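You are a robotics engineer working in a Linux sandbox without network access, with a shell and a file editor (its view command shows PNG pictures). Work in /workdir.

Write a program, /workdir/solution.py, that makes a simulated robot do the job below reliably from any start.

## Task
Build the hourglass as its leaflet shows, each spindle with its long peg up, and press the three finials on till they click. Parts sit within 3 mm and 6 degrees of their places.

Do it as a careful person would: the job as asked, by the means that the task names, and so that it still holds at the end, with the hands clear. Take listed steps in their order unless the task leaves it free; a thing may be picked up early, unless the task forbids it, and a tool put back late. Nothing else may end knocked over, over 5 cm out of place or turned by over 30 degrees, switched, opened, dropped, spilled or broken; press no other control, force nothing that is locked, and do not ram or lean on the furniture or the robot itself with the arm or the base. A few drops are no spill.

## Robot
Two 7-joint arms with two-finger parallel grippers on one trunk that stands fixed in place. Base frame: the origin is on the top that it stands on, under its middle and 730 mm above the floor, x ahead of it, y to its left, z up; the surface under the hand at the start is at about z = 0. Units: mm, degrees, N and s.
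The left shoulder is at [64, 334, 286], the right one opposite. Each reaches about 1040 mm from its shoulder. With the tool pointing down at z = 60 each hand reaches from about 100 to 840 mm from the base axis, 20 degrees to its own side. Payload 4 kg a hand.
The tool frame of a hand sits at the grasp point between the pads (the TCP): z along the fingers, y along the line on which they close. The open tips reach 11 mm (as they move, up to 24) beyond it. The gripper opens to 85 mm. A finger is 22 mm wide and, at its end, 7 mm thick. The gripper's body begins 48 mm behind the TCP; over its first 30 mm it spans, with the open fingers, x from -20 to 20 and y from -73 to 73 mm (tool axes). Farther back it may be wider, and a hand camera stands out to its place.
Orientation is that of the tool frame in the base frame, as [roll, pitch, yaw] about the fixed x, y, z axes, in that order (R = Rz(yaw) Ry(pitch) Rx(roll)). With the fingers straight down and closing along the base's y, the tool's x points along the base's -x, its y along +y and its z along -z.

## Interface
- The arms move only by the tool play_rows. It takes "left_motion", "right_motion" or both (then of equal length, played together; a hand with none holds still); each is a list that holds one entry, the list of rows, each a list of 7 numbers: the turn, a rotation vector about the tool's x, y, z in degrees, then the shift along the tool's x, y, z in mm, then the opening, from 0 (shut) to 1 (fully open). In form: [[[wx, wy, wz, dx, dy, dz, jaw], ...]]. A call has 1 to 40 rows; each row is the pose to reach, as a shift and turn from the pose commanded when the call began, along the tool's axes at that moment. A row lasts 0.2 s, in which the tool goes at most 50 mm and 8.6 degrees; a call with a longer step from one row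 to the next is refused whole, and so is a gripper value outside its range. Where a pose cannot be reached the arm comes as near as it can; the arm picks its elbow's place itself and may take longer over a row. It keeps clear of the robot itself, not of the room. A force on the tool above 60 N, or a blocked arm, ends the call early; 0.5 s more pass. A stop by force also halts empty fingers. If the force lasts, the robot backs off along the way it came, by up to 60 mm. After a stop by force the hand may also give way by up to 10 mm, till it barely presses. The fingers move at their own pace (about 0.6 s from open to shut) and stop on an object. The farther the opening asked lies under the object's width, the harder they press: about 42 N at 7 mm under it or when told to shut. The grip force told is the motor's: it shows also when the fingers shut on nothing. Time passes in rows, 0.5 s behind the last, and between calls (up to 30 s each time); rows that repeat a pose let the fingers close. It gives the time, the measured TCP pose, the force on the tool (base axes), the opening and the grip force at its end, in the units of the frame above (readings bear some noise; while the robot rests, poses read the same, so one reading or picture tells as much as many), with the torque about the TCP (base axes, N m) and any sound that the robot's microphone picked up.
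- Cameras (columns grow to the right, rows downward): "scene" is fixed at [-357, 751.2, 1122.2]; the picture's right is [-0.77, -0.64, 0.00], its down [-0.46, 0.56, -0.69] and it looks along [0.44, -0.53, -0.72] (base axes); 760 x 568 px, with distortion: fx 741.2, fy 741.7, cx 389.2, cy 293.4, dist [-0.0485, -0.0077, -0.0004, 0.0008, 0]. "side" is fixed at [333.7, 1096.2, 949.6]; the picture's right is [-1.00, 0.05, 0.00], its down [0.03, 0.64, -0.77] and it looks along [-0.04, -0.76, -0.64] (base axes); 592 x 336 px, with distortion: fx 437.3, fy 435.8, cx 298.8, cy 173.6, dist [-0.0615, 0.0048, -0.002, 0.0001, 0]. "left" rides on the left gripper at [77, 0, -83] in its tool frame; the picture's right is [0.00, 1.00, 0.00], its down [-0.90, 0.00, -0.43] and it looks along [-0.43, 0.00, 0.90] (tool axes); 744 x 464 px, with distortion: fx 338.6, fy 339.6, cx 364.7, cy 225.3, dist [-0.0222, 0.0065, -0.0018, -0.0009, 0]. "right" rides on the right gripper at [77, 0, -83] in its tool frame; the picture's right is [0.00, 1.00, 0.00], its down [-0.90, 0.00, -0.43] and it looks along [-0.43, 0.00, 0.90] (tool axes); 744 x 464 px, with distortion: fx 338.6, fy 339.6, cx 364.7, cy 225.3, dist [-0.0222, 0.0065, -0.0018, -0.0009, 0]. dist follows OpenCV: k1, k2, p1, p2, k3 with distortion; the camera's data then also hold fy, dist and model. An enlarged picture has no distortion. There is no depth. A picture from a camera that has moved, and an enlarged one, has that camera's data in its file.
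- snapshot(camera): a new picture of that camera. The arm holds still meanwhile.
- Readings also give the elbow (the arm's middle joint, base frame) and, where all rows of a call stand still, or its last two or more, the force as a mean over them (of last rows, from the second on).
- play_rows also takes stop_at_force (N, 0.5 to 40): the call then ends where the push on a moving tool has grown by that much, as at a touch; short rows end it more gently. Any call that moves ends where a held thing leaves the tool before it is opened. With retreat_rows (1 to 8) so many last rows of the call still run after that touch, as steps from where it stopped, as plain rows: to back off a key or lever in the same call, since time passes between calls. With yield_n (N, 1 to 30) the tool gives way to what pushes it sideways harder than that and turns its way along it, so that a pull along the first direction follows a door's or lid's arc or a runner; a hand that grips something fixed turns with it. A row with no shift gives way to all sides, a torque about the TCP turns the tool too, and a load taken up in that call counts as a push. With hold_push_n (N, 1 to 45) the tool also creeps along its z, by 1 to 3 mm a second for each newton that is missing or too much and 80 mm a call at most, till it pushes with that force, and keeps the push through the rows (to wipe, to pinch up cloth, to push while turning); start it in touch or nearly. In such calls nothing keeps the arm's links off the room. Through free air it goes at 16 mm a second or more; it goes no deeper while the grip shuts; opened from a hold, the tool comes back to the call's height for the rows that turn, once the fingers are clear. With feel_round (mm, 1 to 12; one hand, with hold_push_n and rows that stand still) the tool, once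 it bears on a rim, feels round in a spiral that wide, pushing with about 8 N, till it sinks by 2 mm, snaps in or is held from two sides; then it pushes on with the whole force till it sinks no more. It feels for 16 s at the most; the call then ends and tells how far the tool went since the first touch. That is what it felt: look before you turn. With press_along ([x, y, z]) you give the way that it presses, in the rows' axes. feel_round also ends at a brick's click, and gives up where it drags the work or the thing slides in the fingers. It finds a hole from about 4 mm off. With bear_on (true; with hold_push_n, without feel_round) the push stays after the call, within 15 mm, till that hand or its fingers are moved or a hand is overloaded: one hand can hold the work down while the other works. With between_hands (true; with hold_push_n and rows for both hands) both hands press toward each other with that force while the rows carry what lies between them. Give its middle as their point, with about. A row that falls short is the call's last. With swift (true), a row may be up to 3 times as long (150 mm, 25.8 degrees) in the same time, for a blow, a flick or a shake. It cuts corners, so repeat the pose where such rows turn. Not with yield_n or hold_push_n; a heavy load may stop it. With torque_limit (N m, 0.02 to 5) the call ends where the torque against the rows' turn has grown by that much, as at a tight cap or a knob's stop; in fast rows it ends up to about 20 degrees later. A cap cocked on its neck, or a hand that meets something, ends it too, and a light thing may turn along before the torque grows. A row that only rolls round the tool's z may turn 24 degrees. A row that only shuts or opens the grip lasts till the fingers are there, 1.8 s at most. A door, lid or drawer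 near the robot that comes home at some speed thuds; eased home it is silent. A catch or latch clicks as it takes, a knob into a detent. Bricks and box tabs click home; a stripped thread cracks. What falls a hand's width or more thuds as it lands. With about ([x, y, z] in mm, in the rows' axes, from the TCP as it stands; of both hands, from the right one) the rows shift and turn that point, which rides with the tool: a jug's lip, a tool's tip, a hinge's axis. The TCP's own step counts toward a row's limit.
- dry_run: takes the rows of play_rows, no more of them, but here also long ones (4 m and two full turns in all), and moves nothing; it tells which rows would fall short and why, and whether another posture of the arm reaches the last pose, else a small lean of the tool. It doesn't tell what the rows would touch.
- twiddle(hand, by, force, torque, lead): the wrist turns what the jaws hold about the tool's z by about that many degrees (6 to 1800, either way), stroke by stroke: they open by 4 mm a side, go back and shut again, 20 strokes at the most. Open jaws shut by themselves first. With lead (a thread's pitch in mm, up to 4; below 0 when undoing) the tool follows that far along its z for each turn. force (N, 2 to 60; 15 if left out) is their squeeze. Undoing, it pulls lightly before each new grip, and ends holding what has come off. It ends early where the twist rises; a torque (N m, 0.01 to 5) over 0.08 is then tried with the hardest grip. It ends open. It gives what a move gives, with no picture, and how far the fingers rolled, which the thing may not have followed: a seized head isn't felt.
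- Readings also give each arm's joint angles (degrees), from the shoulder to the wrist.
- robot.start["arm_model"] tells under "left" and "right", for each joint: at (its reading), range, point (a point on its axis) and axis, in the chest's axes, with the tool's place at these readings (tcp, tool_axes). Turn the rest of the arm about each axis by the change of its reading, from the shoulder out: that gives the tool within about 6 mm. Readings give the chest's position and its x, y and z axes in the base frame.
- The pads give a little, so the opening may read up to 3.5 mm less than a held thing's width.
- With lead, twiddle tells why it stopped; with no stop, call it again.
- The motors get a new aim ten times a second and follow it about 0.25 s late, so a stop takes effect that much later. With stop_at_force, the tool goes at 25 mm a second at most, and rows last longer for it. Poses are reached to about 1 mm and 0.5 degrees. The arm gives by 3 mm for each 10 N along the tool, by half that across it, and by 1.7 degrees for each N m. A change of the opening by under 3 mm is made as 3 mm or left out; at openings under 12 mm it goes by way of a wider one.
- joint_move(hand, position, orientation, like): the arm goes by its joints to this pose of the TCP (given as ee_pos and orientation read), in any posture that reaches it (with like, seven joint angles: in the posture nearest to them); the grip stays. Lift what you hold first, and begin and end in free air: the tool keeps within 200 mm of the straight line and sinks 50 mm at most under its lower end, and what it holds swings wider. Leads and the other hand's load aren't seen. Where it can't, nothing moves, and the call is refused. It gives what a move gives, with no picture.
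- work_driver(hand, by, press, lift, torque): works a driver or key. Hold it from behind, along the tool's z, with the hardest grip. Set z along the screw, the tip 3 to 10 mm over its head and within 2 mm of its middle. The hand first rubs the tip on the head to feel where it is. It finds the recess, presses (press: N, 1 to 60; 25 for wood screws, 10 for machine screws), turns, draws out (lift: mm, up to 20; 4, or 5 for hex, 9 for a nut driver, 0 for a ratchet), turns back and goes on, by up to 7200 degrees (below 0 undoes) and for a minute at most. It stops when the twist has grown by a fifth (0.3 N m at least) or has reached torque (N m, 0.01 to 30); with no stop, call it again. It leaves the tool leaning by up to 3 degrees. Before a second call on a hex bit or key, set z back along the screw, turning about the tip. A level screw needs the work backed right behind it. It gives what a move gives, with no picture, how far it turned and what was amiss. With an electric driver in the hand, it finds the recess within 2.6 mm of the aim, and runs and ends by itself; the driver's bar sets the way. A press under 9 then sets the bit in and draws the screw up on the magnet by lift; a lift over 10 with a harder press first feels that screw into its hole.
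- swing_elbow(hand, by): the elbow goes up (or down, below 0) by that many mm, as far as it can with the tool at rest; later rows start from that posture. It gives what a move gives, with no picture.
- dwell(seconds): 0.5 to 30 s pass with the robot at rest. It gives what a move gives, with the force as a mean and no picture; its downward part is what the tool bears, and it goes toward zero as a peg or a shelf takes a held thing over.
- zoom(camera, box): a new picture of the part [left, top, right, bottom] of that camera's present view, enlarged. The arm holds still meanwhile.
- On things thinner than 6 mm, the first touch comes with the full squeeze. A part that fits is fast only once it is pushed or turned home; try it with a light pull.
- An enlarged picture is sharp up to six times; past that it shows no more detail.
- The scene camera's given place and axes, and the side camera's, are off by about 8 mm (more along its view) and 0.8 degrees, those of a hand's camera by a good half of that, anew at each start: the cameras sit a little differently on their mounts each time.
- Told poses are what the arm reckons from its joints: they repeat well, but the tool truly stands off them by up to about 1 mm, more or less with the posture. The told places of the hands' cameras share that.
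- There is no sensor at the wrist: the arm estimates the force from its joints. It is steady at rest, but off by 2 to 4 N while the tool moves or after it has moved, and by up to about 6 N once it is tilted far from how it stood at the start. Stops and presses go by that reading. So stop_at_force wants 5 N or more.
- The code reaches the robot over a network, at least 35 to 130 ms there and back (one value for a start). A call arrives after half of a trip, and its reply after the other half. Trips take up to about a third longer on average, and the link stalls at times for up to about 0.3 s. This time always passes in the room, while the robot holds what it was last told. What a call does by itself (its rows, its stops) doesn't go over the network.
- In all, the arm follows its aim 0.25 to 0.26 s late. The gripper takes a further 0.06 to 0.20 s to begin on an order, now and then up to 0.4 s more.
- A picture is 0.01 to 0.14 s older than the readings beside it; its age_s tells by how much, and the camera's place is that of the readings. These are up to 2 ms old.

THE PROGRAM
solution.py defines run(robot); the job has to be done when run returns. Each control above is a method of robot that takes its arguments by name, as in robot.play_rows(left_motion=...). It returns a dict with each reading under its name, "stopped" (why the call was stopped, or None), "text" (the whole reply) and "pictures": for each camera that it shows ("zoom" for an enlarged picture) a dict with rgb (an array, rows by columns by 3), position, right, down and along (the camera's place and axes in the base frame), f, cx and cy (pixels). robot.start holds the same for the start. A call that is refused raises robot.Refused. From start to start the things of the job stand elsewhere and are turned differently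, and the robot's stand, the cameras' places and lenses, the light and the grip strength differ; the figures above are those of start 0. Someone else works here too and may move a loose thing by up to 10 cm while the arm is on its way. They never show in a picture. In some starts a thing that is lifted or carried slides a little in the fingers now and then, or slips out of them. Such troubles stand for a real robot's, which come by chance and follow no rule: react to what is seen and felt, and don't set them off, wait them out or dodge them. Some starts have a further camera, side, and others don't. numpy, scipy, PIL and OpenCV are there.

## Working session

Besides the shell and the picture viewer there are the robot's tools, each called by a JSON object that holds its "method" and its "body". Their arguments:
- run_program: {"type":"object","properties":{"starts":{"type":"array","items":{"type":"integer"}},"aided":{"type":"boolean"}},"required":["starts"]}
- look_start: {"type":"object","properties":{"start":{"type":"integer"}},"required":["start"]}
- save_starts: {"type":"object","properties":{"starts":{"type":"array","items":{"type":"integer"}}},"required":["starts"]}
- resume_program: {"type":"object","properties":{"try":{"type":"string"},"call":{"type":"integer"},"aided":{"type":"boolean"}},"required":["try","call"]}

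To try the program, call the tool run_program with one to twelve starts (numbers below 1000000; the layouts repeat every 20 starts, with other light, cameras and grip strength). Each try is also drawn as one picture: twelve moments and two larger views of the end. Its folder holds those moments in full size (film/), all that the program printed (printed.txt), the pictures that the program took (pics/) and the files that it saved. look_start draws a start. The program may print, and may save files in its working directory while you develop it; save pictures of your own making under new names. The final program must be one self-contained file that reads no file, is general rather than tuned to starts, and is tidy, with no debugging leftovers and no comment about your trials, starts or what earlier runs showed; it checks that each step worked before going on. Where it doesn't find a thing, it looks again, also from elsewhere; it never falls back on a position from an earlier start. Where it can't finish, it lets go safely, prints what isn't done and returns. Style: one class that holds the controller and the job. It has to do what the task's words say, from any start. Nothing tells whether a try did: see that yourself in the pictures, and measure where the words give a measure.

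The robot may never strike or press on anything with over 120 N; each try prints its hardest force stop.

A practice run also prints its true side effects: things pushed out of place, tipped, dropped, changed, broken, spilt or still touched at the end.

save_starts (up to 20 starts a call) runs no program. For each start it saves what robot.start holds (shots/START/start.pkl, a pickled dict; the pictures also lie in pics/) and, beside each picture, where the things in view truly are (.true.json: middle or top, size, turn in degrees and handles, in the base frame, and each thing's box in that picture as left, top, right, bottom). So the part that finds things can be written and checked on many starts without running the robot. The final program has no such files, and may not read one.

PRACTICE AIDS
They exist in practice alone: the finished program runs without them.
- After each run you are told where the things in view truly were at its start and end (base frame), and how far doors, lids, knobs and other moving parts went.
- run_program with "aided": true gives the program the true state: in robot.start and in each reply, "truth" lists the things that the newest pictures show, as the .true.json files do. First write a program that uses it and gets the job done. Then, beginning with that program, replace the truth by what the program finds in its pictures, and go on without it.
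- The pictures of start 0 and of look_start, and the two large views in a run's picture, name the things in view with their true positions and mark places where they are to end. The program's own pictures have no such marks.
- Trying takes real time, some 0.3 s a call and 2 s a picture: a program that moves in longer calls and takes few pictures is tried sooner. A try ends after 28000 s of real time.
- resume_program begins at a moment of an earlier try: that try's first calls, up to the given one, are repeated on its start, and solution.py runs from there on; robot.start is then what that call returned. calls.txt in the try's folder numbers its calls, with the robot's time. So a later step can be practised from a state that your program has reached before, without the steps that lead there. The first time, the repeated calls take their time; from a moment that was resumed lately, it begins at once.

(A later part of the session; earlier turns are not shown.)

{"method": "run_program", "body": {"starts": [121,122,123,124,125,126,127,128,129,130,131,132]}}

```text
start 121: the program ran to its end; ended at 684 s after 387 calls; force stops 0; side effects: none; picture: runs/039_start121/film.png
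truly, at the start (base frame, mm): hourglass foot middle [306.0, -104.0, 11.0], turned -72.0 degrees; cork seat middle [422.0, -34.0, 7.0], turned -101.0 degrees; sand glass middle [204.0, -306.0, 72.0], turned 153.0 degrees; knobbed hourglass top middle [364.0, -341.0, 16.0], turned 75.0 degrees; turned spindle middle [519.0, 166.0, 21.0], turned -113.0 degrees; turned spindle middle [500.0, 120.0, 21.0], turned -113.0 degrees; turned spindle middle [480.0, 74.0, 21.0], turned -113.0 degrees; acorn finial middle [481.0, -53.0, 13.0], turned -60.0 degrees; acorn finial middle [199.0, 375.0, 13.0], turned -94.0 degrees; acorn finial middle [446.0, 362.0, 13.0], turned -51.0 degrees; hourglass leaflet middle [623.0, -284.0, 133.0], turned -90.0 degrees; spindle cradle middle [493.0, 122.0, 9.0], turned -113.0 degrees
truly, at the end (base frame, mm): hourglass foot middle [306.0, -104.0, 11.0], turned -72.0 degrees; cork seat middle [306.0, -104.0, 24.0], turned -110.0 degrees; sand glass middle [306.0, -105.0, 94.0], turned 101.0 degrees; knobbed hourglass top middle [306.0, -104.0, 178.0], turned 168.0 degrees; turned spindle middle [273.0, -74.0, 100.0], turned -57.0 degrees; turned spindle middle [296.0, -148.0, 100.0], turned 77.0 degrees; turned spindle middle [349.0, -90.0, 100.0], turned 17.0 degrees; acorn finial middle [273.0, -74.0, 191.0], turned -54.0 degrees; acorn finial middle [349.0, -90.0, 191.0], turned -160.0 degrees; acorn finial middle [296.0, -148.0, 191.0], turned -87.0 degrees; hourglass leaflet middle [623.0, -284.0, 133.0], turned -90.0 degrees
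Setback: the spindle does not come to rest in its place.
The hourglass is built.

start 122: the program ran to its end; ended at 704 s after 400 calls; force stops 0; side effects: none; picture: runs/039_start122/film.png
truly, at the start (base frame, mm): hourglass foot middle [465.0, 116.0, 11.0], turned 78.0 degrees; cork seat middle [291.0, 25.0, 7.0], turned -13.0 degrees; sand glass middle [262.0, -147.0, 72.0], turned 74.0 degrees; knobbed hourglass top middle [431.0, -211.0, 16.0], turned 104.0 degrees; turned spindle middle [369.0, 387.0, 21.0], turned -116.0 degrees; turned spindle middle [348.0, 342.0, 21.0], turned -116.0 degrees; turned spindle middle [326.0, 297.0, 21.0], turned -116.0 degrees; acorn finial middle [207.0, 174.0, 13.0], turned 89.0 degrees; acorn finial middle [288.0, 193.0, 13.0], turned -153.0 degrees; acorn finial middle [168.0, -12.0, 13.0], turned 103.0 degrees; spindle cradle middle [341.0, 346.0, 9.0], turned -116.0 degrees; hourglass leaflet middle [634.0, -210.0, 133.0], turned -90.0 degrees; turned bowl middle [435.0, 720.0, 28.0], turned -90.0 degrees
truly, at the end (base frame, mm): hourglass foot middle [465.0, 116.0, 11.0], turned 78.0 degrees; cork seat middle [465.0, 116.0, 24.0], turned 7.0 degrees; sand glass middle [465.0, 116.0, 94.0], turned 101.0 degrees; knobbed hourglass top middle [465.0, 116.0, 178.0], turned -162.0 degrees; turned spindle middle [421.0, 126.0, 100.0], turned -27.0 degrees; turned spindle middle [495.0, 150.0, 100.0], turned 48.0 degrees; turned spindle middle [479.0, 74.0, 100.0], turned -72.0 degrees; acorn finial middle [421.0, 126.0, 191.0], turned 110.0 degrees; acorn finial middle [478.0, 73.0, 191.0], turned -12.0 degrees; acorn finial middle [495.0, 150.0, 191.0], turned 124.0 degrees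; spindle cradle middle [341.0, 346.0, 9.0], turned -116.0 degrees; hourglass leaflet middle [634.0, -210.0, 133.0], turned -90.0 degrees
The hourglass is built.

start 123: the program ran to its end; ended at 780 s after 421 calls; force stops 0; side effects: none; picture: runs/039_start123/film.png
truly, at the start (base frame, mm): hourglass foot middle [205.0, -24.0, 11.0], turned 137.0 degrees; cork seat middle [197.0, -178.0, 7.0], turned 154.0 degrees; sand glass middle [279.0, -215.0, 72.0], turned 57.0 degrees; knobbed hourglass top middle [207.0, -350.0, 16.0], turned -99.0 degrees; turned spindle middle [380.0, 317.0, 21.0], turned -93.0 degrees; turned spindle middle [377.0, 267.0, 21.0], turned -93.0 degrees; turned spindle middle [375.0, 217.0, 21.0], turned -93.0 degrees; acorn finial middle [437.0, 7.0, 13.0], turned 75.0 degrees; acorn finial middle [36.0, 217.0, 13.0], turned -124.0 degrees; acorn finial middle [251.0, 123.0, 13.0], turned 38.0 degrees; hourglass leaflet middle [521.0, -269.0, 133.0], turned -90.0 degrees; chuck leaflet middle [534.0, 740.0, 133.0], turned -90.0 degrees; turned bowl middle [335.0, 670.0, 28.0], turned -90.0 degrees; spindle cradle middle [370.0, 268.0, 9.0], turned -93.0 degrees
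truly, at the end (base frame, mm): hourglass foot middle [205.0, -24.0, 11.0], turned 137.0 degrees; cork seat middle [205.0, -24.0, 24.0], turned 168.0 degrees; sand glass middle [205.0, -23.0, 94.0], turned -29.0 degrees; knobbed hourglass top middle [205.0, -24.0, 178.0], turned -103.0 degrees; turned spindle middle [249.0, -34.0, 100.0], turned -27.0 degrees; turned spindle middle [192.0, 19.0, 100.0], turned 108.0 degrees; turned spindle middle [174.0, -57.0, 100.0], turned 62.0 degrees; acorn finial middle [192.0, 19.0, 191.0], turned 44.0 degrees; acorn finial middle [174.0, -57.0, 191.0], turned -107.0 degrees; acorn finial middle [249.0, -33.0, 191.0], turned 60.0 degrees; hourglass leaflet middle [521.0, -269.0, 133.0], turned -90.0 degrees; spindle cradle middle [370.0, 268.0, 9.0], turned -93.0 degrees; turned bowl middle [335.0, 670.0, 28.0], turned -90.0 degrees
Setback: the finial has slipped out of the right hand.
The hourglass is built.

start 124: the program ran to its end; ended at 715 s after 395 calls; force stops 0; side effects: none; picture: runs/039_start124/film.png
truly, at the start (base frame, mm): hourglass foot middle [488.0, 38.0, 11.0], turned 2.0 degrees; cork seat middle [253.0, -188.0, 7.0], turned 84.0 degrees; sand glass middle [307.0, -340.0, 72.0], turned -38.0 degrees; knobbed hourglass top middle [434.0, -114.0, 16.0], turned 175.0 degrees; turned spindle middle [410.0, 245.0, 21.0], turned -95.0 degrees; turned spindle middle [405.0, 195.0, 21.0], turned -95.0 degrees; turned spindle middle [401.0, 146.0, 21.0], turned -95.0 degrees; acorn finial middle [280.0, 14.0, 13.0], turned -150.0 degrees; acorn finial middle [238.0, 267.0, 13.0], turned 99.0 degrees; acorn finial middle [436.0, 364.0, 13.0], turned 111.0 degrees; spindle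 cradle middle [398.0, 196.0, 9.0], turned -95.0 degrees; hourglass leaflet middle [634.0, -310.0, 133.0], turned -90.0 degrees
truly, at the end (base frame, mm): hourglass foot middle [489.0, 38.0, 11.0], turned 2.0 degrees; cork seat middle [489.0, 39.0, 24.0], turned 129.0 degrees; sand glass middle [488.0, 39.0, 94.0], turned -95.0 degrees; knobbed hourglass top middle [489.0, 39.0, 178.0], turned -118.0 degrees; turned spindle middle [487.0, 83.0, 100.0], turned -103.0 degrees; turned spindle middle [528.0, 17.0, 100.0], turned 151.0 degrees; turned spindle middle [450.0, 15.0, 100.0], turned 32.0 degrees; acorn finial middle [487.0, 83.0, 191.0], turned -132.0 degrees; acorn finial middle [528.0, 17.0, 191.0], turned 4.0 degrees; acorn finial middle [450.0, 15.0, 191.0], turned -103.0 degrees; hourglass leaflet middle [634.0, -310.0, 133.0], turned -90.0 degrees; turned bowl middle [435.0, 620.0, 28.0], turned -90.0 degrees
The hourglass is built.

start 125: the program ran to its end; ended at 679 s after 376 calls; force stops 0; side effects: none; picture: runs/039_start125/film.png
truly, at the start (base frame, mm): hourglass foot middle [387.0, -165.0, 11.0], turned 80.0 degrees; cork seat middle [215.0, 245.0, 7.0], turned 141.0 degrees; sand glass middle [398.0, 205.0, 72.0], turned -160.0 degrees; knobbed hourglass top middle [213.0, 61.0, 16.0], turned -45.0 degrees; turned spindle middle [280.0, 520.0, 21.0], turned -70.0 degrees; turned spindle middle [297.0, 474.0, 21.0], turned -70.0 degrees; turned spindle middle [314.0, 427.0, 21.0], turned -70.0 degrees; acorn finial middle [150.0, 390.0, 13.0], turned 72.0 degrees; acorn finial middle [546.0, 261.0, 13.0], turned 43.0 degrees; acorn finial middle [303.0, 276.0, 13.0], turned -47.0 degrees; hourglass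 leaflet middle [633.0, -5.0, 133.0], turned -90.0 degrees; spindle cradle middle [290.0, 471.0, 9.0], turned -70.0 degrees; turned bowl middle [435.0, 870.0, 28.0], turned -90.0 degrees
truly, at the end (base frame, mm): hourglass foot middle [387.0, -165.0, 11.0], turned 80.0 degrees; cork seat middle [388.0, -165.0, 24.0], turned 79.0 degrees; sand glass middle [388.0, -164.0, 94.0], turned -98.0 degrees; knobbed hourglass top middle [387.0, -165.0, 178.0], turned -41.0 degrees; turned spindle middle [402.0, -207.0, 100.0], turned 125.0 degrees; turned spindle middle [416.0, -130.0, 100.0], turned -130.0 degrees; turned spindle middle [343.0, -157.0, 100.0], turned -10.0 degrees; acorn finial middle [343.0, -157.0, 191.0], turned -147.0 degrees; acorn finial middle [416.0, -130.0, 191.0], turned -28.0 degrees; acorn finial middle [402.0, -207.0, 191.0], turned 40.0 degrees; spindle cradle middle [290.0, 471.0, 9.0], turned -70.0 degrees
The hourglass is built.

start 126: the program ran to its end; ended at 708 s after 399 calls; force stops 0; side effects: none; picture: runs/039_start126/film.png
truly, at the start (base frame, mm): hourglass foot middle [266.0, 196.0, 11.0], turned 27.0 degrees; cork seat middle [304.0, -381.0, 7.0], turned 133.0 degrees; sand glass middle [350.0, -48.0, 72.0], turned 164.0 degrees; knobbed hourglass top middle [205.0, -180.0, 16.0], turned -94.0 degrees; turned spindle middle [318.0, 438.0, 21.0], turned -81.0 degrees; turned spindle middle [326.0, 388.0, 21.0], turned -81.0 degrees; turned spindle middle [334.0, 339.0, 21.0], turned -81.0 degrees; acorn finial middle [539.0, 129.0, 13.0], turned 157.0 degrees; acorn finial middle [432.0, 117.0, 13.0], turned 107.0 degrees; acorn finial middle [123.0, 272.0, 13.0], turned -169.0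 degrees; turned bowl middle [435.0, 770.0, 28.0], turned -90.0 degrees; chuck leaflet middle [634.0, 840.0, 133.0], turned -90.0 degrees; spindle cradle middle [318.0, 387.0, 9.0], turned -81.0 degrees; centring plug middle [280.0, 775.0, 13.0], turned -90.0 degrees; hourglass leaflet middle [590.0, -221.0, 133.0], turned -85.0 degrees
truly, at the end (base frame, mm): hourglass foot middle [266.0, 196.0, 11.0], turned 27.0 degrees; cork seat middle [266.0, 196.0, 24.0], turned -108.0 degrees; sand glass middle [265.0, 195.0, 94.0], turned -166.0 degrees; knobbed hourglass top middle [266.0, 196.0, 178.0], turned -93.0 degrees; turned spindle middle [241.0, 158.0, 100.0], turned -108.0 degrees; turned spindle middle [245.0, 236.0, 100.0], turned 116.0 degrees; turned spindle middle [310.0, 193.0, 100.0], turned -3.0 degrees; acorn finial middle [310.0, 193.0, 191.0], turned -97.0 degrees; acorn finial middle [241.0, 158.0, 191.0], turned 104.0 degrees; acorn finial middle [245.0, 236.0, 191.0], turned 6.0 degrees; spindle cradle middle [318.0, 387.0, 9.0], turned -81.0 degrees
Setback: neither hand can get at the finial.
The hourglass is built.

start 127: the program ran to its end; ended at 789 s after 418 calls; force stops 0; side effects: none; picture: runs/039_start127/film.png
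truly, at the start (base frame, mm): hourglass foot middle [308.0, -227.0, 11.0], turned 179.0 degrees; cork seat middle [521.0, -116.0, 7.0], turned 120.0 degrees; sand glass middle [186.0, -349.0, 72.0], turned -43.0 degrees; knobbed hourglass top middle [401.0, -61.0, 16.0], turned -102.0 degrees; turned spindle middle [490.0, 156.0, 21.0], turned -82.0 degrees; turned spindle middle [497.0, 106.0, 21.0], turned -82.0 degrees; turned spindle middle [503.0, 57.0, 21.0], turned -82.0 degrees; acorn finial middle [190.0, -122.0, 13.0], turned 139.0 degrees; acorn finial middle [268.0, 281.0, 13.0], turned 174.0 degrees; acorn finial middle [131.0, -130.0, 13.0], turned 91.0 degrees; spindle cradle middle [489.0, 105.0, 9.0], turned -82.0 degrees; hourglass leaflet middle [564.0, -466.0, 133.0], turned -89.0 degrees
truly, at the end (base frame, mm): hourglass foot middle [309.0, -227.0, 11.0], turned 178.0 degrees; cork seat middle [308.0, -227.0, 24.0], turned 98.0 degrees; sand glass middle [309.0, -227.0, 94.0], turned -93.0 degrees; knobbed hourglass top middle [308.0, -227.0, 178.0], turned -62.0 degrees; turned spindle middle [270.0, -203.0, 100.0], turned -32.0 degrees; turned spindle middle [307.0, -272.0, 100.0], turned -91.0 degrees; turned spindle middle [348.0, -206.0, 100.0], turned -136.0 degrees; acorn finial middle [271.0, -203.0, 191.0], turned 105.0 degrees; acorn finial middle [348.0, -206.0, 191.0], turned -21.0 degrees; acorn finial middle [307.0, -272.0, 191.0], turned -152.0 degrees; hourglass leaflet middle [564.0, -466.0, 133.0], turned -89.0 degrees; turned bowl middle [435.0, 570.0, 28.0], turned -90.0 degrees; chuck leaflet middle [634.0, 640.0, 133.0], turned -90.0 degrees
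Setback: the finial has slipped out of the right hand.
Setback: the finial has slipped out of the right hand.
The hourglass is built.

start 128: the program ran to its end; ended at 659 s after 358 calls; force stops 0; side effects: none; picture: runs/039_start128/film.png
truly, at the start (base frame, mm): hourglass foot middle [260.0, -236.0, 11.0], turned 67.0 degrees; cork seat middle [487.0, -458.0, 7.0], turned 135.0 degrees; sand glass middle [399.0, -136.0, 72.0], turned 99.0 degrees; knobbed hourglass top middle [333.0, -409.0, 16.0], turned 127.0 degrees; turned spindle middle [303.0, 222.0, 21.0], turned -72.0 degrees; turned spindle middle [318.0, 174.0, 21.0], turned -72.0 degrees; turned spindle middle [333.0, 126.0, 21.0], turned -72.0 degrees; acorn finial middle [284.0, -13.0, 13.0], turned -178.0 degrees; acorn finial middle [116.0, -117.0, 13.0], turned 88.0 degrees; acorn finial middle [60.0, 89.0, 13.0], turned -65.0 degrees; spindle cradle middle [310.0, 172.0, 9.0], turned -72.0 degrees; hourglass leaflet middle [637.0, -81.0, 133.0], turned -38.0 degrees
truly, at the end (base frame, mm): hourglass foot middle [260.0, -237.0, 11.0], turned 67.0 degrees; cork seat middle [260.0, -236.0, 24.0], turned 10.0 degrees; sand glass middle [260.0, -236.0, 94.0], turned 179.0 degrees; knobbed hourglass top middle [260.0, -236.0, 178.0], turned -173.0 degrees; turned spindle middle [219.0, -218.0, 100.0], turned 156.0 degrees; turned spindle middle [296.0, -210.0, 100.0], turned -143.0 degrees; turned spindle middle [265.0, -281.0, 100.0], turned 112.0 degrees; acorn finial middle [265.0, -281.0, 191.0], turned -155.0 degrees; acorn finial middle [296.0, -210.0, 191.0], turned -145.0 degrees; acorn finial middle [219.0, -218.0, 191.0], turned 11.0 degrees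; spindle cradle middle [311.0, 171.0, 9.0], turned -72.0 degrees
truly, parts that move: window sash turns from 0 (shut) to 80 (open) degrees: 0 at the start, 0 to 0 on the way, 0 at the end
The hourglass is built.

start 129: the program ran to its end; ended at 721 s after 376 calls; force stops 0; side effects: none; picture: runs/039_start129/film.png
truly, at the start (base frame, mm): hourglass foot middle [241.0, -299.0, 11.0], turned -95.0 degrees; cork seat middle [147.0, -456.0, 7.0], turned -61.0 degrees; sand glass middle [114.0, -805.0, 72.0], turned 55.0 degrees; knobbed hourglass top middle [78.0, -594.0, 16.0], turned 105.0 degrees; turned spindle middle [330.0, -73.0, 21.0], turned -92.0 degrees; turned spindle middle [328.0, -123.0, 21.0], turned -92.0 degrees; turned spindle middle [326.0, -173.0, 21.0], turned -92.0 degrees; acorn finial middle [412.0, -312.0, 13.0], turned 5.0 degrees; acorn finial middle [10.0, -124.0, 13.0], turned -152.0 degrees; acorn finial middle [278.0, 22.0, 13.0], turned 45.0 degrees; spindle cradle middle [321.0, -122.0, 9.0], turned -92.0 degrees; hourglass leaflet middle [411.0, -684.0, 133.0], turned -104.0 degrees; turned bowl middle [335.0, 270.0, 28.0], turned -90.0 degrees
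truly, at the end (base frame, mm): hourglass foot middle [241.0, -299.0, 11.0], turned -95.0 degrees; cork seat middle [241.0, -299.0, 24.0], turned -15.0 degrees; sand glass middle [241.0, -298.0, 94.0], turned -53.0 degrees; knobbed hourglass top middle [241.0, -299.0, 178.0], turned 144.0 degrees; turned spindle middle [223.0, -258.0, 100.0], turned -81.0 degrees; turned spindle middle [215.0, -335.0, 100.0], turned -127.0 degrees; turned spindle middle [286.0, -303.0, 100.0], turned -5.0 degrees; acorn finial middle [215.0, -335.0, 191.0], turned 144.0 degrees; acorn finial middle [286.0, -304.0, 191.0], turned 12.0 degrees; acorn finial middle [223.0, -257.0, 191.0], turned -126.0 degrees; chuck leaflet middle [534.0, 340.0, 133.0], turned -90.0 degrees; turned bowl middle [335.0, 270.0, 28.0], turned -90.0 degrees; hourglass leaflet middle [411.0, -684.0, 133.0], turned -104.0 degrees; centring plug middle [180.0, 275.0, 13.0], turned -90.0 degrees
The hourglass is built.

start 130: the program ran to its end; ended at 805 s after 405 calls; force stops 0; side effects: none; picture: runs/039_start130/film.png
truly, at the start (base frame, mm): hourglass foot middle [243.0, -263.0, 11.0], turned -167.0 degrees; cork seat middle [161.0, -172.0, 7.0], turned -51.0 degrees; sand glass middle [282.0, -107.0, 72.0], turned -175.0 degrees; knobbed hourglass top middle [451.0, -299.0, 16.0], turned 32.0 degrees; turned spindle middle [223.0, 201.0, 21.0], turned -62.0 degrees; turned spindle middle [246.0, 156.0, 21.0], turned -62.0 degrees; turned spindle middle [269.0, 112.0, 21.0], turned -62.0 degrees; acorn finial middle [164.0, -27.0, 13.0], turned 103.0 degrees; acorn finial middle [127.0, -81.0, 13.0], turned 75.0 degrees; acorn finial middle [23.0, 231.0, 13.0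], turned 50.0 degrees; hourglass leaflet middle [648.0, -69.0, 133.0], turned -49.0 degrees; spindle cradle middle [239.0, 153.0, 9.0], turned -62.0 degrees
truly, at the end (base frame, mm): hourglass foot middle [243.0, -263.0, 11.0], turned -167.0 degrees; cork seat middle [243.0, -264.0, 24.0], turned -48.0 degrees; sand glass middle [244.0, -263.0, 94.0], turned 128.0 degrees; knobbed hourglass top middle [243.0, -263.0, 178.0], turned 73.0 degrees; turned spindle middle [276.0, -233.0, 100.0], turned -138.0 degrees; turned spindle middle [254.0, -307.0, 100.0], turned 83.0 degrees; turned spindle middle [200.0, -250.0, 100.0], turned 150.0 degrees; acorn finial middle [200.0, -250.0, 191.0], turned 24.0 degrees; acorn finial middle [253.0, -307.0, 191.0], turned 99.0 degrees; acorn finial middle [276.0, -233.0, 191.0], turned -149.0 degrees; spindle cradle middle [239.0, 153.0, 9.0], turned -62.0 degrees
truly, parts that move: window sash turns from 0 (shut) to 80 (open) degrees: 0 at the start, 0 to 0 on the way, 0 at the end
The hourglass is built.

start 131: the program ran to its end; ended at 909 s after 465 calls; force stops 0; side effects: none; picture: runs/039_start131/film.png
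truly, at the start (base frame, mm): hourglass foot middle [612.0, 44.0, 11.0], turned 143.0 degrees; cork seat middle [219.0, -76.0, 7.0], turned 61.0 degrees; sand glass middle [300.0, -325.0, 72.0], turned -11.0 degrees; knobbed hourglass top middle [377.0, -140.0, 16.0], turned -8.0 degrees; turned spindle middle [447.0, 309.0, 21.0], turned -88.0 degrees; turned spindle middle [448.0, 259.0, 21.0], turned -88.0 degrees; turned spindle middle [449.0, 209.0, 21.0], turned -88.0 degrees; acorn finial middle [328.0, -39.0, 13.0], turned 51.0 degrees; acorn finial middle [313.0, 352.0, 13.0], turned -94.0 degrees; acorn finial middle [193.0, 187.0, 13.0], turned -20.0 degrees; spindle cradle middle [440.0, 259.0, 9.0], turned -88.0 degrees; hourglass leaflet middle [602.0, -326.0, 133.0], turned -95.0 degrees; turned bowl middle [435.0, 670.0, 28.0], turned -90.0 degrees
truly, at the end (base frame, mm): hourglass foot middle [613.0, 44.0, 11.0], turned 143.0 degrees; cork seat middle [613.0, 44.0, 24.0], turned 112.0 degrees; sand glass middle [613.0, 43.0, 94.0], turned 45.0 degrees; knobbed hourglass top middle [613.0, 44.0, 178.0], turned 23.0 degrees; turned spindle middle [595.0, 85.0, 100.0], turned 103.0 degrees; turned spindle middle [657.0, 38.0, 100.0], turned -7.0 degrees; turned spindle middle [586.0, 8.0, 100.0], turned -112.0 degrees; acorn finial middle [586.0, 8.0, 191.0], turned -143.0 degrees; acorn finial middle [657.0, 38.0, 191.0], turned 118.0 degrees; acorn finial middle [595.0, 85.0, 191.0], turned 146.0 degrees; hourglass leaflet middle [602.0, -326.0, 133.0], turned -95.0 degrees; spindle cradle middle [440.0, 259.0, 9.0], turned -88.0 degrees; turned bowl middle [435.0, 670.0, 28.0], turned -90.0 degrees
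truly, parts that move: window sash turns from 0 (shut) to 80 (open) degrees: 0 at the start, 0 to 0 on the way, 0 at the end
Setback: the glass does not come to rest in its place.
Setback: the foot had to be looked for.
Setback: the spindle has slipped out of the left hand.
The hourglass is built.

start 132: the program ran to its end; ended at 808 s after 419 calls; force stops 0; side effects: none; picture: runs/039_start132/film.png
truly, at the start (base frame, mm): hourglass foot middle [228.0, -325.0, 11.0], turned 150.0 degrees; cork seat middle [383.0, -101.0, 7.0], turned 18.0 degrees; sand glass middle [438.0, -464.0, 72.0], turned 100.0 degrees; knobbed hourglass top middle [481.0, -267.0, 16.0], turned -88.0 degrees; turned spindle middle [204.0, 30.0, 21.0], turned -55.0 degrees; turned spindle middle [232.0, -11.0, 21.0], turned -55.0 degrees; turned spindle middle [261.0, -52.0, 21.0], turned -55.0 degrees; acorn finial middle [395.0, 124.0, 13.0], turned -82.0 degrees; acorn finial middle [70.0, 119.0, 13.0], turned 66.0 degrees; acorn finial middle [284.0, -161.0, 13.0], turned -121.0 degrees; hourglass leaflet middle [622.0, -61.0, 133.0], turned -45.0 degrees; spindle cradle middle [226.0, -15.0, 9.0], turned -55.0 degrees
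truly, at the end (base frame, mm): hourglass foot middle [229.0, -325.0, 11.0], turned 150.0 degrees; cork seat middle [228.0, -325.0, 24.0], turned -4.0 degrees; sand glass middle [228.0, -325.0, 94.0], turned 171.0 degrees; knobbed hourglass top middle [229.0, -325.0, 178.0], turned -90.0 degrees; turned spindle middle [206.0, -286.0, 100.0], turned -44.0 degrees; turned spindle middle [274.0, -325.0, 100.0], turned -166.0 degrees; turned spindle middle [207.0, -364.0, 100.0], turned 45.0 degrees; acorn finial middle [207.0, -364.0, 191.0], turned 77.0 degrees; acorn finial middle [274.0, -325.0, 191.0], turned 79.0 degrees; acorn finial middle [206.0, -286.0, 191.0], turned -44.0 degrees
truly, parts that move: window sash turns from 0 (shut) to 80 (open) degrees: 0 at the start, 0 to 0 on the way, 0 at the end; window handle turns from 0 (shut) to 90 (open) degrees: 0 at the start, 0 to 0 on the way, 0 at the end
The hourglass is built.
```

```bash
cd /workdir; cmp solution.py dev/final_039.py && cmp solution.py runs/039_start131/solution.py && echo "same program"; wc -l solution.py; awk 'length>120' solution.py | wc -l; grep -n "open(\|pickle\|truth\|print(\|^import\|^from\|^class \|^def run" solution.py; for s in $(seq 121 132); do echo "$s: $(tr '\n' ' ' < runs/039_start$s/printed.txt)"; done; ls runs/039_start131/film
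```

```text
same program
1891 solution.py
0
6:import contextlib
7:import functools
8:import itertools
9:import re
10:from types import SimpleNamespace
12:import cv2
13:import numpy as np
14:from scipy.ndimage import gaussian_filter1d
15:from scipy.spatial import cKDTree
16:from scipy.spatial.transform import Rotation
801:class HourglassBuilder:
1860:                print(f'Setback: {setback}.')
1881:        print('Not done: ' + ', '.join(self.undone()) + '.' if self.undone() else 'The hourglass is built.')
1884:def run(robot):
1889:        print(f'Giving up: {trouble}.')
121: Setback: the spindle does not come to rest in its place. The hourglass is built. 
122: The hourglass is built. 
123: Setback: the finial has slipped out of the right hand. The hourglass is built. 
124: The hourglass is built. 
125: The hourglass is built. 
126: Setback: neither hand can get at the finial. The hourglass is built. 
127: Setback: the finial has slipped out of the right hand. Setback: the finial has slipped out of the right hand. The hourglass is built. 
128: The hourglass is built. 
129: The hourglass is built. 
130: The hourglass is built. 
131: Setback: the glass does not come to rest in its place. Setback: the foot had to be looked for. Setback: the spindle has slipped out of the left hand. The hourglass is built. 
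132: The hourglass is built. 
00_0s.png
01_31s.png
02_69s.png
03_97s.png
04_144s.png
05_182s.png
06_281s.png
07_367s.png
08_459s.png
09_571s.png
10_800s.png
11_909s.png
```

View /workdir/runs/039_start131/film.png

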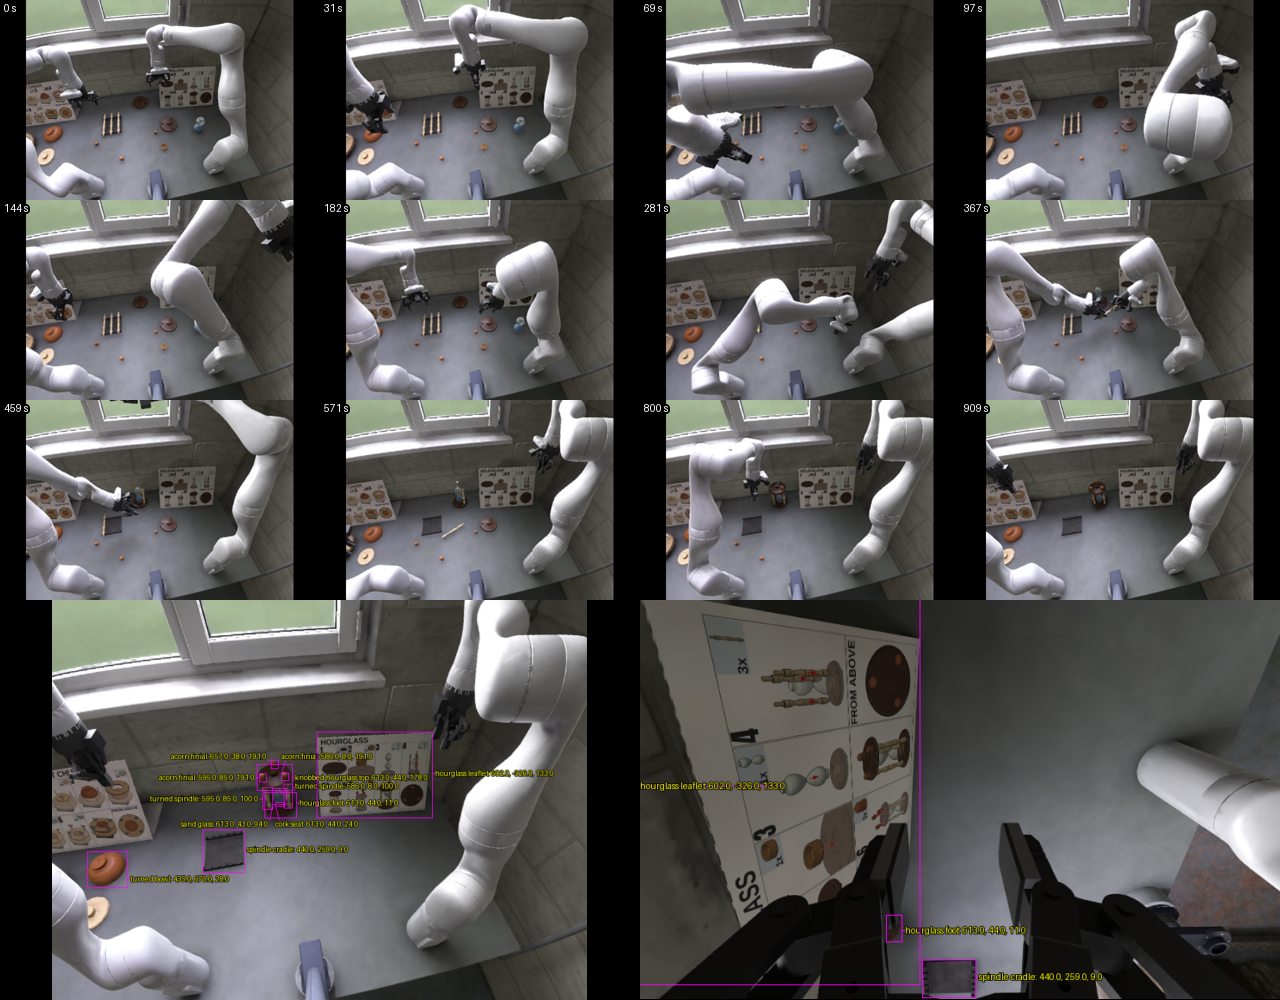

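{"method": "run_program", "body": {"starts": [133,134,135,136,137,138,139,140]}}

```text
start 133: the program ran to its end; ended at 660 s after 370 calls; force stops 0; side effects: none; picture: runs/040_start133/film.png
truly, at the start (base frame, mm): hourglass foot middle [354.0, -126.0, 11.0], turned -70.0 degrees; cork seat middle [172.0, -230.0, 7.0], turned -96.0 degrees; sand glass middle [200.0, -296.0, 72.0], turned -100.0 degrees; knobbed hourglass top middle [389.0, -450.0, 16.0], turned 15.0 degrees; turned spindle middle [484.0, 168.0, 21.0], turned -79.0 degrees; turned spindle middle [493.0, 119.0, 21.0], turned -79.0 degrees; turned spindle middle [502.0, 70.0, 21.0], turned -79.0 degrees; acorn finial middle [201.0, -98.0, 13.0], turned -30.0 degrees; acorn finial middle [248.0, 258.0, 13.0], turned 129.0 degrees; acorn finial middle [211.0, 58.0, 13.0], turned -35.0 degrees; spindle cradle middle [485.0, 118.0, 9.0], turned -79.0 degrees; hourglass leaflet middle [605.0, -286.0, 133.0], turned -94.0 degrees; turned bowl middle [435.0, 570.0, 28.0], turned -90.0 degrees
truly, at the end (base frame, mm): hourglass foot middle [353.0, -125.0, 11.0], turned -70.0 degrees; cork seat middle [353.0, -126.0, 24.0], turned -55.0 degrees; sand glass middle [353.0, -126.0, 94.0], turned -64.0 degrees; knobbed hourglass top middle [353.0, -126.0, 178.0], turned 50.0 degrees; turned spindle middle [345.0, -170.0, 100.0], turned 79.0 degrees; turned spindle middle [396.0, -110.0, 100.0], turned -161.0 degrees; turned spindle middle [319.0, -96.0, 100.0], turned -56.0 degrees; acorn finial middle [396.0, -110.0, 191.0], turned -71.0 degrees; acorn finial middle [345.0, -170.0, 191.0], turned -114.0 degrees; acorn finial middle [319.0, -96.0, 191.0],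 turned 35.0 degrees; hourglass leaflet middle [605.0, -286.0, 133.0], turned -94.0 degrees; turned bowl middle [435.0, 570.0, 28.0], turned -90.0 degrees; centring plug middle [280.0, 575.0, 13.0], turned -90.0 degrees
The hourglass is built.

start 134: the program ran to its end; ended at 663 s after 355 calls; force stops 0; side effects: none; picture: runs/040_start134/film.png
truly, at the start (base frame, mm): hourglass foot middle [395.0, -559.0, 11.0], turned -69.0 degrees; cork seat middle [240.0, -552.0, 7.0], turned 156.0 degrees; sand glass middle [166.0, -688.0, 72.0], turned -49.0 degrees; knobbed hourglass top middle [284.0, -841.0, 16.0], turned -154.0 degrees; turned spindle middle [322.0, -105.0, 21.0], turned -121.0 degrees; turned spindle middle [296.0, -148.0, 21.0], turned -121.0 degrees; turned spindle middle [271.0, -191.0, 21.0], turned -121.0 degrees; acorn finial middle [235.0, -429.0, 13.0], turned -163.0 degrees; acorn finial middle [322.0, -333.0, 13.0], turned 66.0 degrees; acorn finial middle [369.0, -444.0, 13.0], turned -112.0 degrees; hourglass leaflet middle [628.0, -684.0, 133.0], turned -89.0 degrees; spindle cradle middle [290.0, -145.0, 9.0], turned -121.0 degrees; turned bowl middle [435.0, 270.0, 28.0], turned -90.0 degrees; centring plug middle [280.0, 275.0, 13.0], turned -90.0 degrees
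truly, at the end (base frame, mm): hourglass foot middle [395.0, -560.0, 11.0], turned -69.0 degrees; cork seat middle [395.0, -560.0, 24.0], turned 163.0 degrees; sand glass middle [395.0, -560.0, 94.0], turned -7.0 degrees; knobbed hourglass top middle [394.0, -560.0, 178.0], turned -69.0 degrees; turned spindle middle [388.0, -604.0, 100.0], turned -99.0 degrees; turned spindle middle [360.0, -531.0, 100.0], turned 156.0 degrees; turned spindle middle [437.0, -544.0, 100.0], turned -159.0 degrees; acorn finial middle [388.0, -605.0, 191.0], turned -48.0 degrees; acorn finial middle [360.0, -531.0, 191.0], turned 95.0 degrees; acorn finial middle [437.0, -544.0, 191.0], turned -159.0 degrees; chuck leaflet middle [634.0, 340.0, 133.0], turned -90.0 degrees; turned bowl middle [435.0, 270.0, 28.0], turned -90.0 degrees; centring plug middle [280.0, 275.0, 13.0], turned -90.0 degrees; hourglass leaflet middle [628.0, -684.0, 133.0], turned -89.0 degrees
The hourglass is built.

start 135: the program ran to its end; ended at 774 s after 420 calls; force stops 0; side effects: none; picture: runs/040_start135/film.png
truly, at the start (base frame, mm): hourglass foot middle [493.0, -1.0, 11.0], turned 69.0 degrees; cork seat middle [116.0, -144.0, 7.0], turned 31.0 degrees; sand glass middle [243.0, -197.0, 72.0], turned -143.0 degrees; knobbed hourglass top middle [196.0, -348.0, 16.0], turned -164.0 degrees; turned spindle middle [318.0, 251.0, 21.0], turned -92.0 degrees; turned spindle middle [316.0, 201.0, 21.0], turned -92.0 degrees; turned spindle middle [314.0, 151.0, 21.0], turned -92.0 degrees; acorn finial middle [177.0, 195.0, 13.0], turned -126.0 degrees; acorn finial middle [197.0, -119.0, 13.0], turned 29.0 degrees; acorn finial middle [342.0, -51.0, 13.0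], turned -86.0 degrees; spindle cradle middle [308.0, 201.0, 9.0], turned -92.0 degrees; hourglass leaflet middle [469.0, -347.0, 133.0], turned -81.0 degrees
truly, at the end (base frame, mm): hourglass foot middle [493.0, -1.0, 11.0], turned 69.0 degrees; cork seat middle [493.0, -1.0, 24.0], turned 67.0 degrees; sand glass middle [493.0, -1.0, 94.0], turned -101.0 degrees; knobbed hourglass top middle [494.0, -1.0, 178.0], turned -171.0 degrees; turned spindle middle [528.0, 27.0, 100.0], turned 24.0 degrees; turned spindle middle [500.0, -46.0, 100.0], turned 113.0 degrees; turned spindle middle [452.0, 15.0, 100.0], turned -36.0 degrees; acorn finial middle [528.0, 27.0, 191.0], turned -124.0 degrees; acorn finial middle [500.0, -46.0, 191.0], turned -171.0 degrees; acorn finial middle [452.0, 15.0, 191.0], turned -167.0 degrees; hourglass leaflet middle [469.0, -347.0, 133.0], turned -81.0 degrees; chuck leaflet middle [584.0, 690.0, 133.0], turned -90.0 degrees
Setback: the glass is not seen in its place.
The hourglass is built.

start 136: the program ran to its end; ended at 665 s after 368 calls; force stops 0; side effects: none; picture: runs/040_start136/film.png
truly, at the start (base frame, mm): hourglass foot middle [340.0, -161.0, 11.0], turned -159.0 degrees; cork seat middle [97.0, -190.0, 7.0], turned 28.0 degrees; sand glass middle [177.0, -287.0, 72.0], turned -127.0 degrees; knobbed hourglass top middle [289.0, -446.0, 16.0], turned 9.0 degrees; turned spindle middle [380.0, 231.0, 21.0], turned -109.0 degrees; turned spindle middle [364.0, 184.0, 21.0], turned -109.0 degrees; turned spindle middle [348.0, 137.0, 21.0], turned -109.0 degrees; acorn finial middle [140.0, -19.0, 13.0], turned 164.0 degrees; acorn finial middle [253.0, 2.0, 13.0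], turned 128.0 degrees; acorn finial middle [204.0, -212.0, 13.0], turned -88.0 degrees; hourglass leaflet middle [534.0, -360.0, 133.0], turned -90.0 degrees; spindle cradle middle [357.0, 186.0, 9.0], turned -109.0 degrees
truly, at the end (base frame, mm): hourglass foot middle [340.0, -161.0, 11.0], turned -160.0 degrees; cork seat middle [340.0, -161.0, 24.0], turned 63.0 degrees; sand glass middle [341.0, -161.0, 94.0], turned -121.0 degrees; knobbed hourglass top middle [340.0, -161.0, 178.0], turned 81.0 degrees; turned spindle middle [295.0, -154.0, 100.0], turned -9.0 degrees; turned spindle middle [368.0, -126.0, 100.0], turned 50.0 degrees; turned spindle middle [355.0, -203.0, 100.0], turned -84.0 degrees; acorn finial middle [368.0, -126.0, 191.0], turned -129.0 degrees; acorn finial middle [355.0, -203.0, 191.0], turned -145.0 degrees; acorn finial middle [296.0, -154.0, 191.0], turned -150.0 degrees; hourglass leaflet middle [534.0, -360.0, 133.0], turned -90.0 degrees; chuck leaflet middle [534.0, 640.0, 133.0], turned -90.0 degrees; turned bowl middle [335.0, 570.0, 28.0], turned -90.0 degrees
truly, parts that move: window sash turns from 0 (shut) to 80 (open) degrees: 0 at the start, 0 to 0 on the way, 0 at the end; window handle turns from 0 (shut) to 90 (open) degrees: 0 at the start, 0 to 0 on the way, 0 at the end
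The hourglass is built.

start 137: the program ran to its end; ended at 633 s after 350 calls; force stops 0; side effects: none; picture: runs/040_start137/film.png
truly, at the start (base frame, mm): hourglass foot middle [263.0, -122.0, 11.0], turned 23.0 degrees; cork seat middle [239.0, -317.0, 7.0], turned 103.0 degrees; sand glass middle [401.0, -112.0, 72.0], turned 53.0 degrees; knobbed hourglass top middle [379.0, -338.0, 16.0], turned -120.0 degrees; turned spindle middle [485.0, 305.0, 21.0], turned -79.0 degrees; turned spindle middle [494.0, 256.0, 21.0], turned -79.0 degrees; turned spindle middle [504.0, 207.0, 21.0], turned -79.0 degrees; acorn finial middle [300.0, 152.0, 13.0], turned -136.0 degrees; acorn finial middle [274.0, 32.0, 13.0], turned -98.0 degrees; acorn finial middle [391.0, -26.0, 13.0], turned 23.0 degrees; spindle cradle middle [487.0, 254.0, 9.0], turned -79.0 degrees; hourglass leaflet middle [584.0, -260.0, 133.0], turned -90.0 degrees; turned bowl middle [385.0, 670.0, 28.0], turned -90.0 degrees
truly, at the end (base frame, mm): hourglass foot middle [263.0, -122.0, 11.0], turned 23.0 degrees; cork seat middle [263.0, -122.0, 24.0], turned 127.0 degrees; sand glass middle [264.0, -123.0, 94.0], turned 29.0 degrees; knobbed hourglass top middle [263.0, -122.0, 178.0], turned -97.0 degrees; turned spindle middle [307.0, -128.0, 100.0], turned -174.0 degrees; turned spindle middle [236.0, -158.0, 100.0], turned 52.0 degrees; turned spindle middle [246.0, -81.0, 100.0], turned -68.0 degrees; acorn finial middle [307.0, -128.0, 191.0], turned -34.0 degrees; acorn finial middle [246.0, -81.0, 191.0], turned -36.0 degrees; acorn finial middle [236.0, -158.0, 191.0], turned 177.0 degrees; hourglass leaflet middle [584.0, -260.0, 133.0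], turned -90.0 degrees
The hourglass is built.

start 138: the program ran to its end; ended at 797 s after 445 calls; force stops 0; side effects: none; picture: runs/040_start138/film.png
truly, at the start (base frame, mm): hourglass foot middle [424.0, -44.0, 11.0], turned -80.0 degrees; cork seat middle [276.0, 70.0, 7.0], turned 162.0 degrees; sand glass middle [160.0, -313.0, 72.0], turned -79.0 degrees; knobbed hourglass top middle [291.0, -269.0, 16.0], turned -65.0 degrees; turned spindle middle [474.0, 177.0, 21.0], turned -80.0 degrees; turned spindle middle [483.0, 128.0, 21.0], turned -80.0 degrees; turned spindle middle [492.0, 79.0, 21.0], turned -80.0 degrees; acorn finial middle [341.0, 168.0, 13.0], turned 175.0 degrees; acorn finial middle [416.0, 279.0, 13.0], turned -174.0 degrees; acorn finial middle [208.0, 66.0, 13.0], turned 116.0 degrees; spindle cradle middle [475.0, 127.0, 9.0], turned -80.0 degrees; hourglass leaflet middle [626.0, -268.0, 133.0], turned -88.0 degrees
truly, at the end (base frame, mm): hourglass foot middle [424.0, -44.0, 11.0], turned -80.0 degrees; cork seat middle [424.0, -43.0, 24.0], turned 165.0 degrees; sand glass middle [424.0, -43.0, 94.0], turned -70.0 degrees; knobbed hourglass top middle [424.0, -44.0, 178.0], turned -80.0 degrees; turned spindle middle [408.0, -86.0, 100.0], turned 69.0 degrees; turned spindle middle [468.0, -36.0, 100.0], turned 10.0 degrees; turned spindle middle [395.0, -9.0, 100.0], turned -65.0 degrees; acorn finial middle [469.0, -36.0, 191.0], turned -123.0 degrees; acorn finial middle [395.0, -9.0, 191.0], turned 132.0 degrees; acorn finial middle [408.0, -86.0, 191.0], turned -155.0 degrees; hourglass leaflet middle [626.0, -268.0, 133.0], turned -88.0 degrees; turned bowl middle [435.0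, 670.0, 28.0], turned -90.0 degrees
Setback: the finial has slipped out of the left hand.
The hourglass is built.

start 139: the program ran to its end; ended at 713 s after 383 calls; force stops 0; side effects: none; picture: runs/040_start139/film.png
truly, at the start (base frame, mm): hourglass foot middle [417.0, -46.0, 11.0], turned -116.0 degrees; cork seat middle [216.0, -24.0, 7.0], turned -177.0 degrees; sand glass middle [352.0, -406.0, 72.0], turned -161.0 degrees; knobbed hourglass top middle [422.0, -260.0, 16.0], turned -13.0 degrees; turned spindle middle [458.0, 254.0, 21.0], turned -68.0 degrees; turned spindle middle [477.0, 207.0, 21.0], turned -68.0 degrees; turned spindle middle [495.0, 161.0, 21.0], turned -68.0 degrees; acorn finial middle [289.0, -87.0, 13.0], turned -166.0 degrees; acorn finial middle [228.0, -94.0, 13.0], turned 69.0 degrees; acorn finial middle [174.0, 114.0, 13.0], turned -127.0 degrees; spindle cradle middle [470.0, 205.0, 9.0], turned -68.0 degrees; hourglass leaflet middle [619.0, -269.0, 133.0], turned -91.0 degrees
truly, at the end (base frame, mm): hourglass foot middle [417.0, -46.0, 11.0], turned -116.0 degrees; cork seat middle [417.0, -46.0, 24.0], turned -153.0 degrees; sand glass middle [417.0, -46.0, 94.0], turned 175.0 degrees; knobbed hourglass top middle [418.0, -46.0, 178.0], turned 4.0 degrees; turned spindle middle [380.0, -71.0, 100.0], turned 34.0 degrees; turned spindle middle [458.0, -66.0, 100.0], turned -38.0 degrees; turned spindle middle [414.0, -1.0, 100.0], turned 109.0 degrees; acorn finial middle [459.0, -66.0, 191.0], turned -88.0 degrees; acorn finial middle [414.0, -1.0, 191.0], turned -100.0 degrees; acorn finial middle [380.0, -71.0, 191.0], turned -72.0 degrees; hourglass leaflet middle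 [619.0, -269.0, 133.0], turned -91.0 degrees
Setback: things have shifted since the move was planned.
The hourglass is built.

start 140: the program ran to its end; ended at 753 s after 403 calls; force stops 0; side effects: none; picture: runs/040_start140/film.png
truly, at the start (base frame, mm): hourglass foot middle [153.0, -100.0, 11.0], turned -11.0 degrees; cork seat middle [288.0, -281.0, 7.0], turned 142.0 degrees; sand glass middle [206.0, -271.0, 72.0], turned -70.0 degrees; knobbed hourglass top middle [343.0, -102.0, 16.0], turned -147.0 degrees; turned spindle middle [456.0, 268.0, 21.0], turned -122.0 degrees; turned spindle middle [429.0, 225.0, 21.0], turned -122.0 degrees; turned spindle middle [403.0, 183.0, 21.0], turned -122.0 degrees; acorn finial middle [281.0, 355.0, 13.0], turned 73.0 degrees; acorn finial middle [305.0, 464.0, 13.0], turned -13.0 degrees; acorn finial middle [208.0, 9.0, 13.0], turned -36.0 degrees; spindle cradle middle [423.0, 229.0, 9.0], turned -122.0 degrees; hourglass leaflet middle [558.0, -257.0, 133.0], turned -89.0 degrees
truly, at the end (base frame, mm): hourglass foot middle [153.0, -100.0, 11.0], turned -10.0 degrees; cork seat middle [153.0, -99.0, 24.0], turned -165.0 degrees; sand glass middle [153.0, -100.0, 94.0], turned -80.0 degrees; knobbed hourglass top middle [153.0, -99.0, 178.0], turned -130.0 degrees; turned spindle middle [111.0, -115.0, 100.0], turned 4.0 degrees; turned spindle middle [187.0, -129.0, 100.0], turned 139.0 degrees; turned spindle middle [161.0, -55.0, 100.0], turned -101.0 degrees; acorn finial middle [161.0, -55.0, 191.0], turned 126.0 degrees; acorn finial middle [111.0, -115.0, 191.0], turned -99.0 degrees; acorn finial middle [187.0, -129.0, 191.0], turned -87.0 degrees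; hourglass leaflet middle [558.0, -257.0, 133.0], turned -89.0 degrees; spindle cradle middle [423.0, 229.0, 9.0], turned -122.0 degrees
Setback: the right hand has missed the top.
The hourglass is built.
```

```bash
cd /workdir; cmp solution.py runs/040_start135/solution.py && cmp solution.py runs/039_start121/solution.py && echo "same program as in 039 and 040"; cat runs/039_start*/printed.txt runs/040_start*/printed.txt | sort | uniq -c | sort -rn; grep -l "slipped" runs/039_start*/printed.txt runs/040_start*/printed.txt; grep -n -i "trial\|debug\|earlier run\|start [0-9]" solution.py
```

```text
same program as in 039 and 040
     20 The hourglass is built.
      3 Setback: the finial has slipped out of the right hand.
      1 Setback: things have shifted since the move was planned.
      1 Setback: the spindle has slipped out of the left hand.
      1 Setback: the spindle does not come to rest in its place.
      1 Setback: the right hand has missed the top.
      1 Setback: the glass is not seen in its place.
      1 Setback: the glass does not come to rest in its place.
      1 Setback: the foot had to be looked for.
      1 Setback: the finial has slipped out of the left hand.
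      1 Setback: neither hand can get at the finial.
runs/039_start123/printed.txt
runs/039_start127/printed.txt
runs/039_start131/printed.txt
runs/040_start138/printed.txt
```

View /workdir/runs/040_start135/film.png

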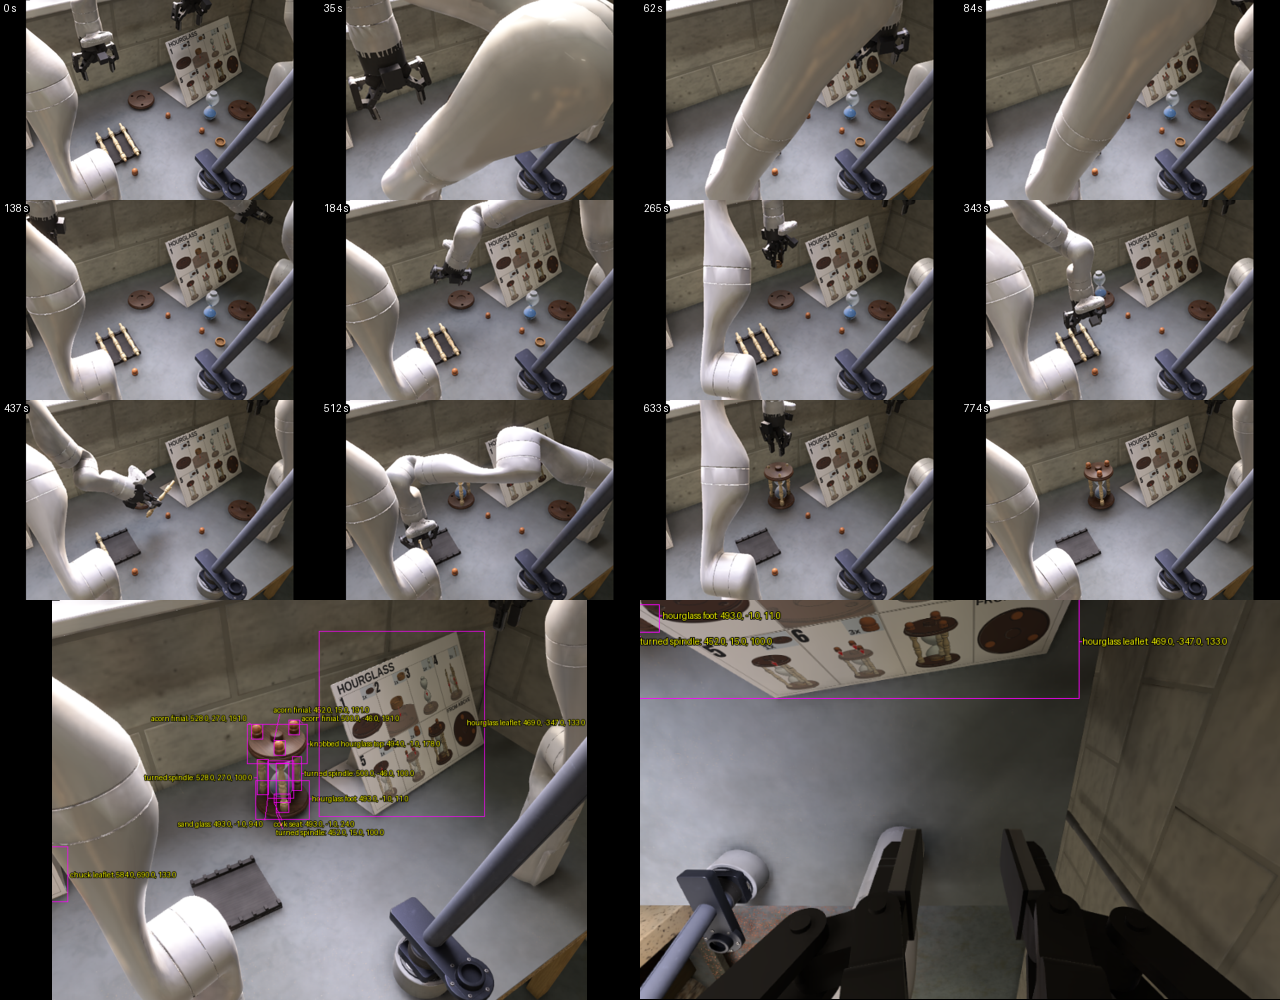

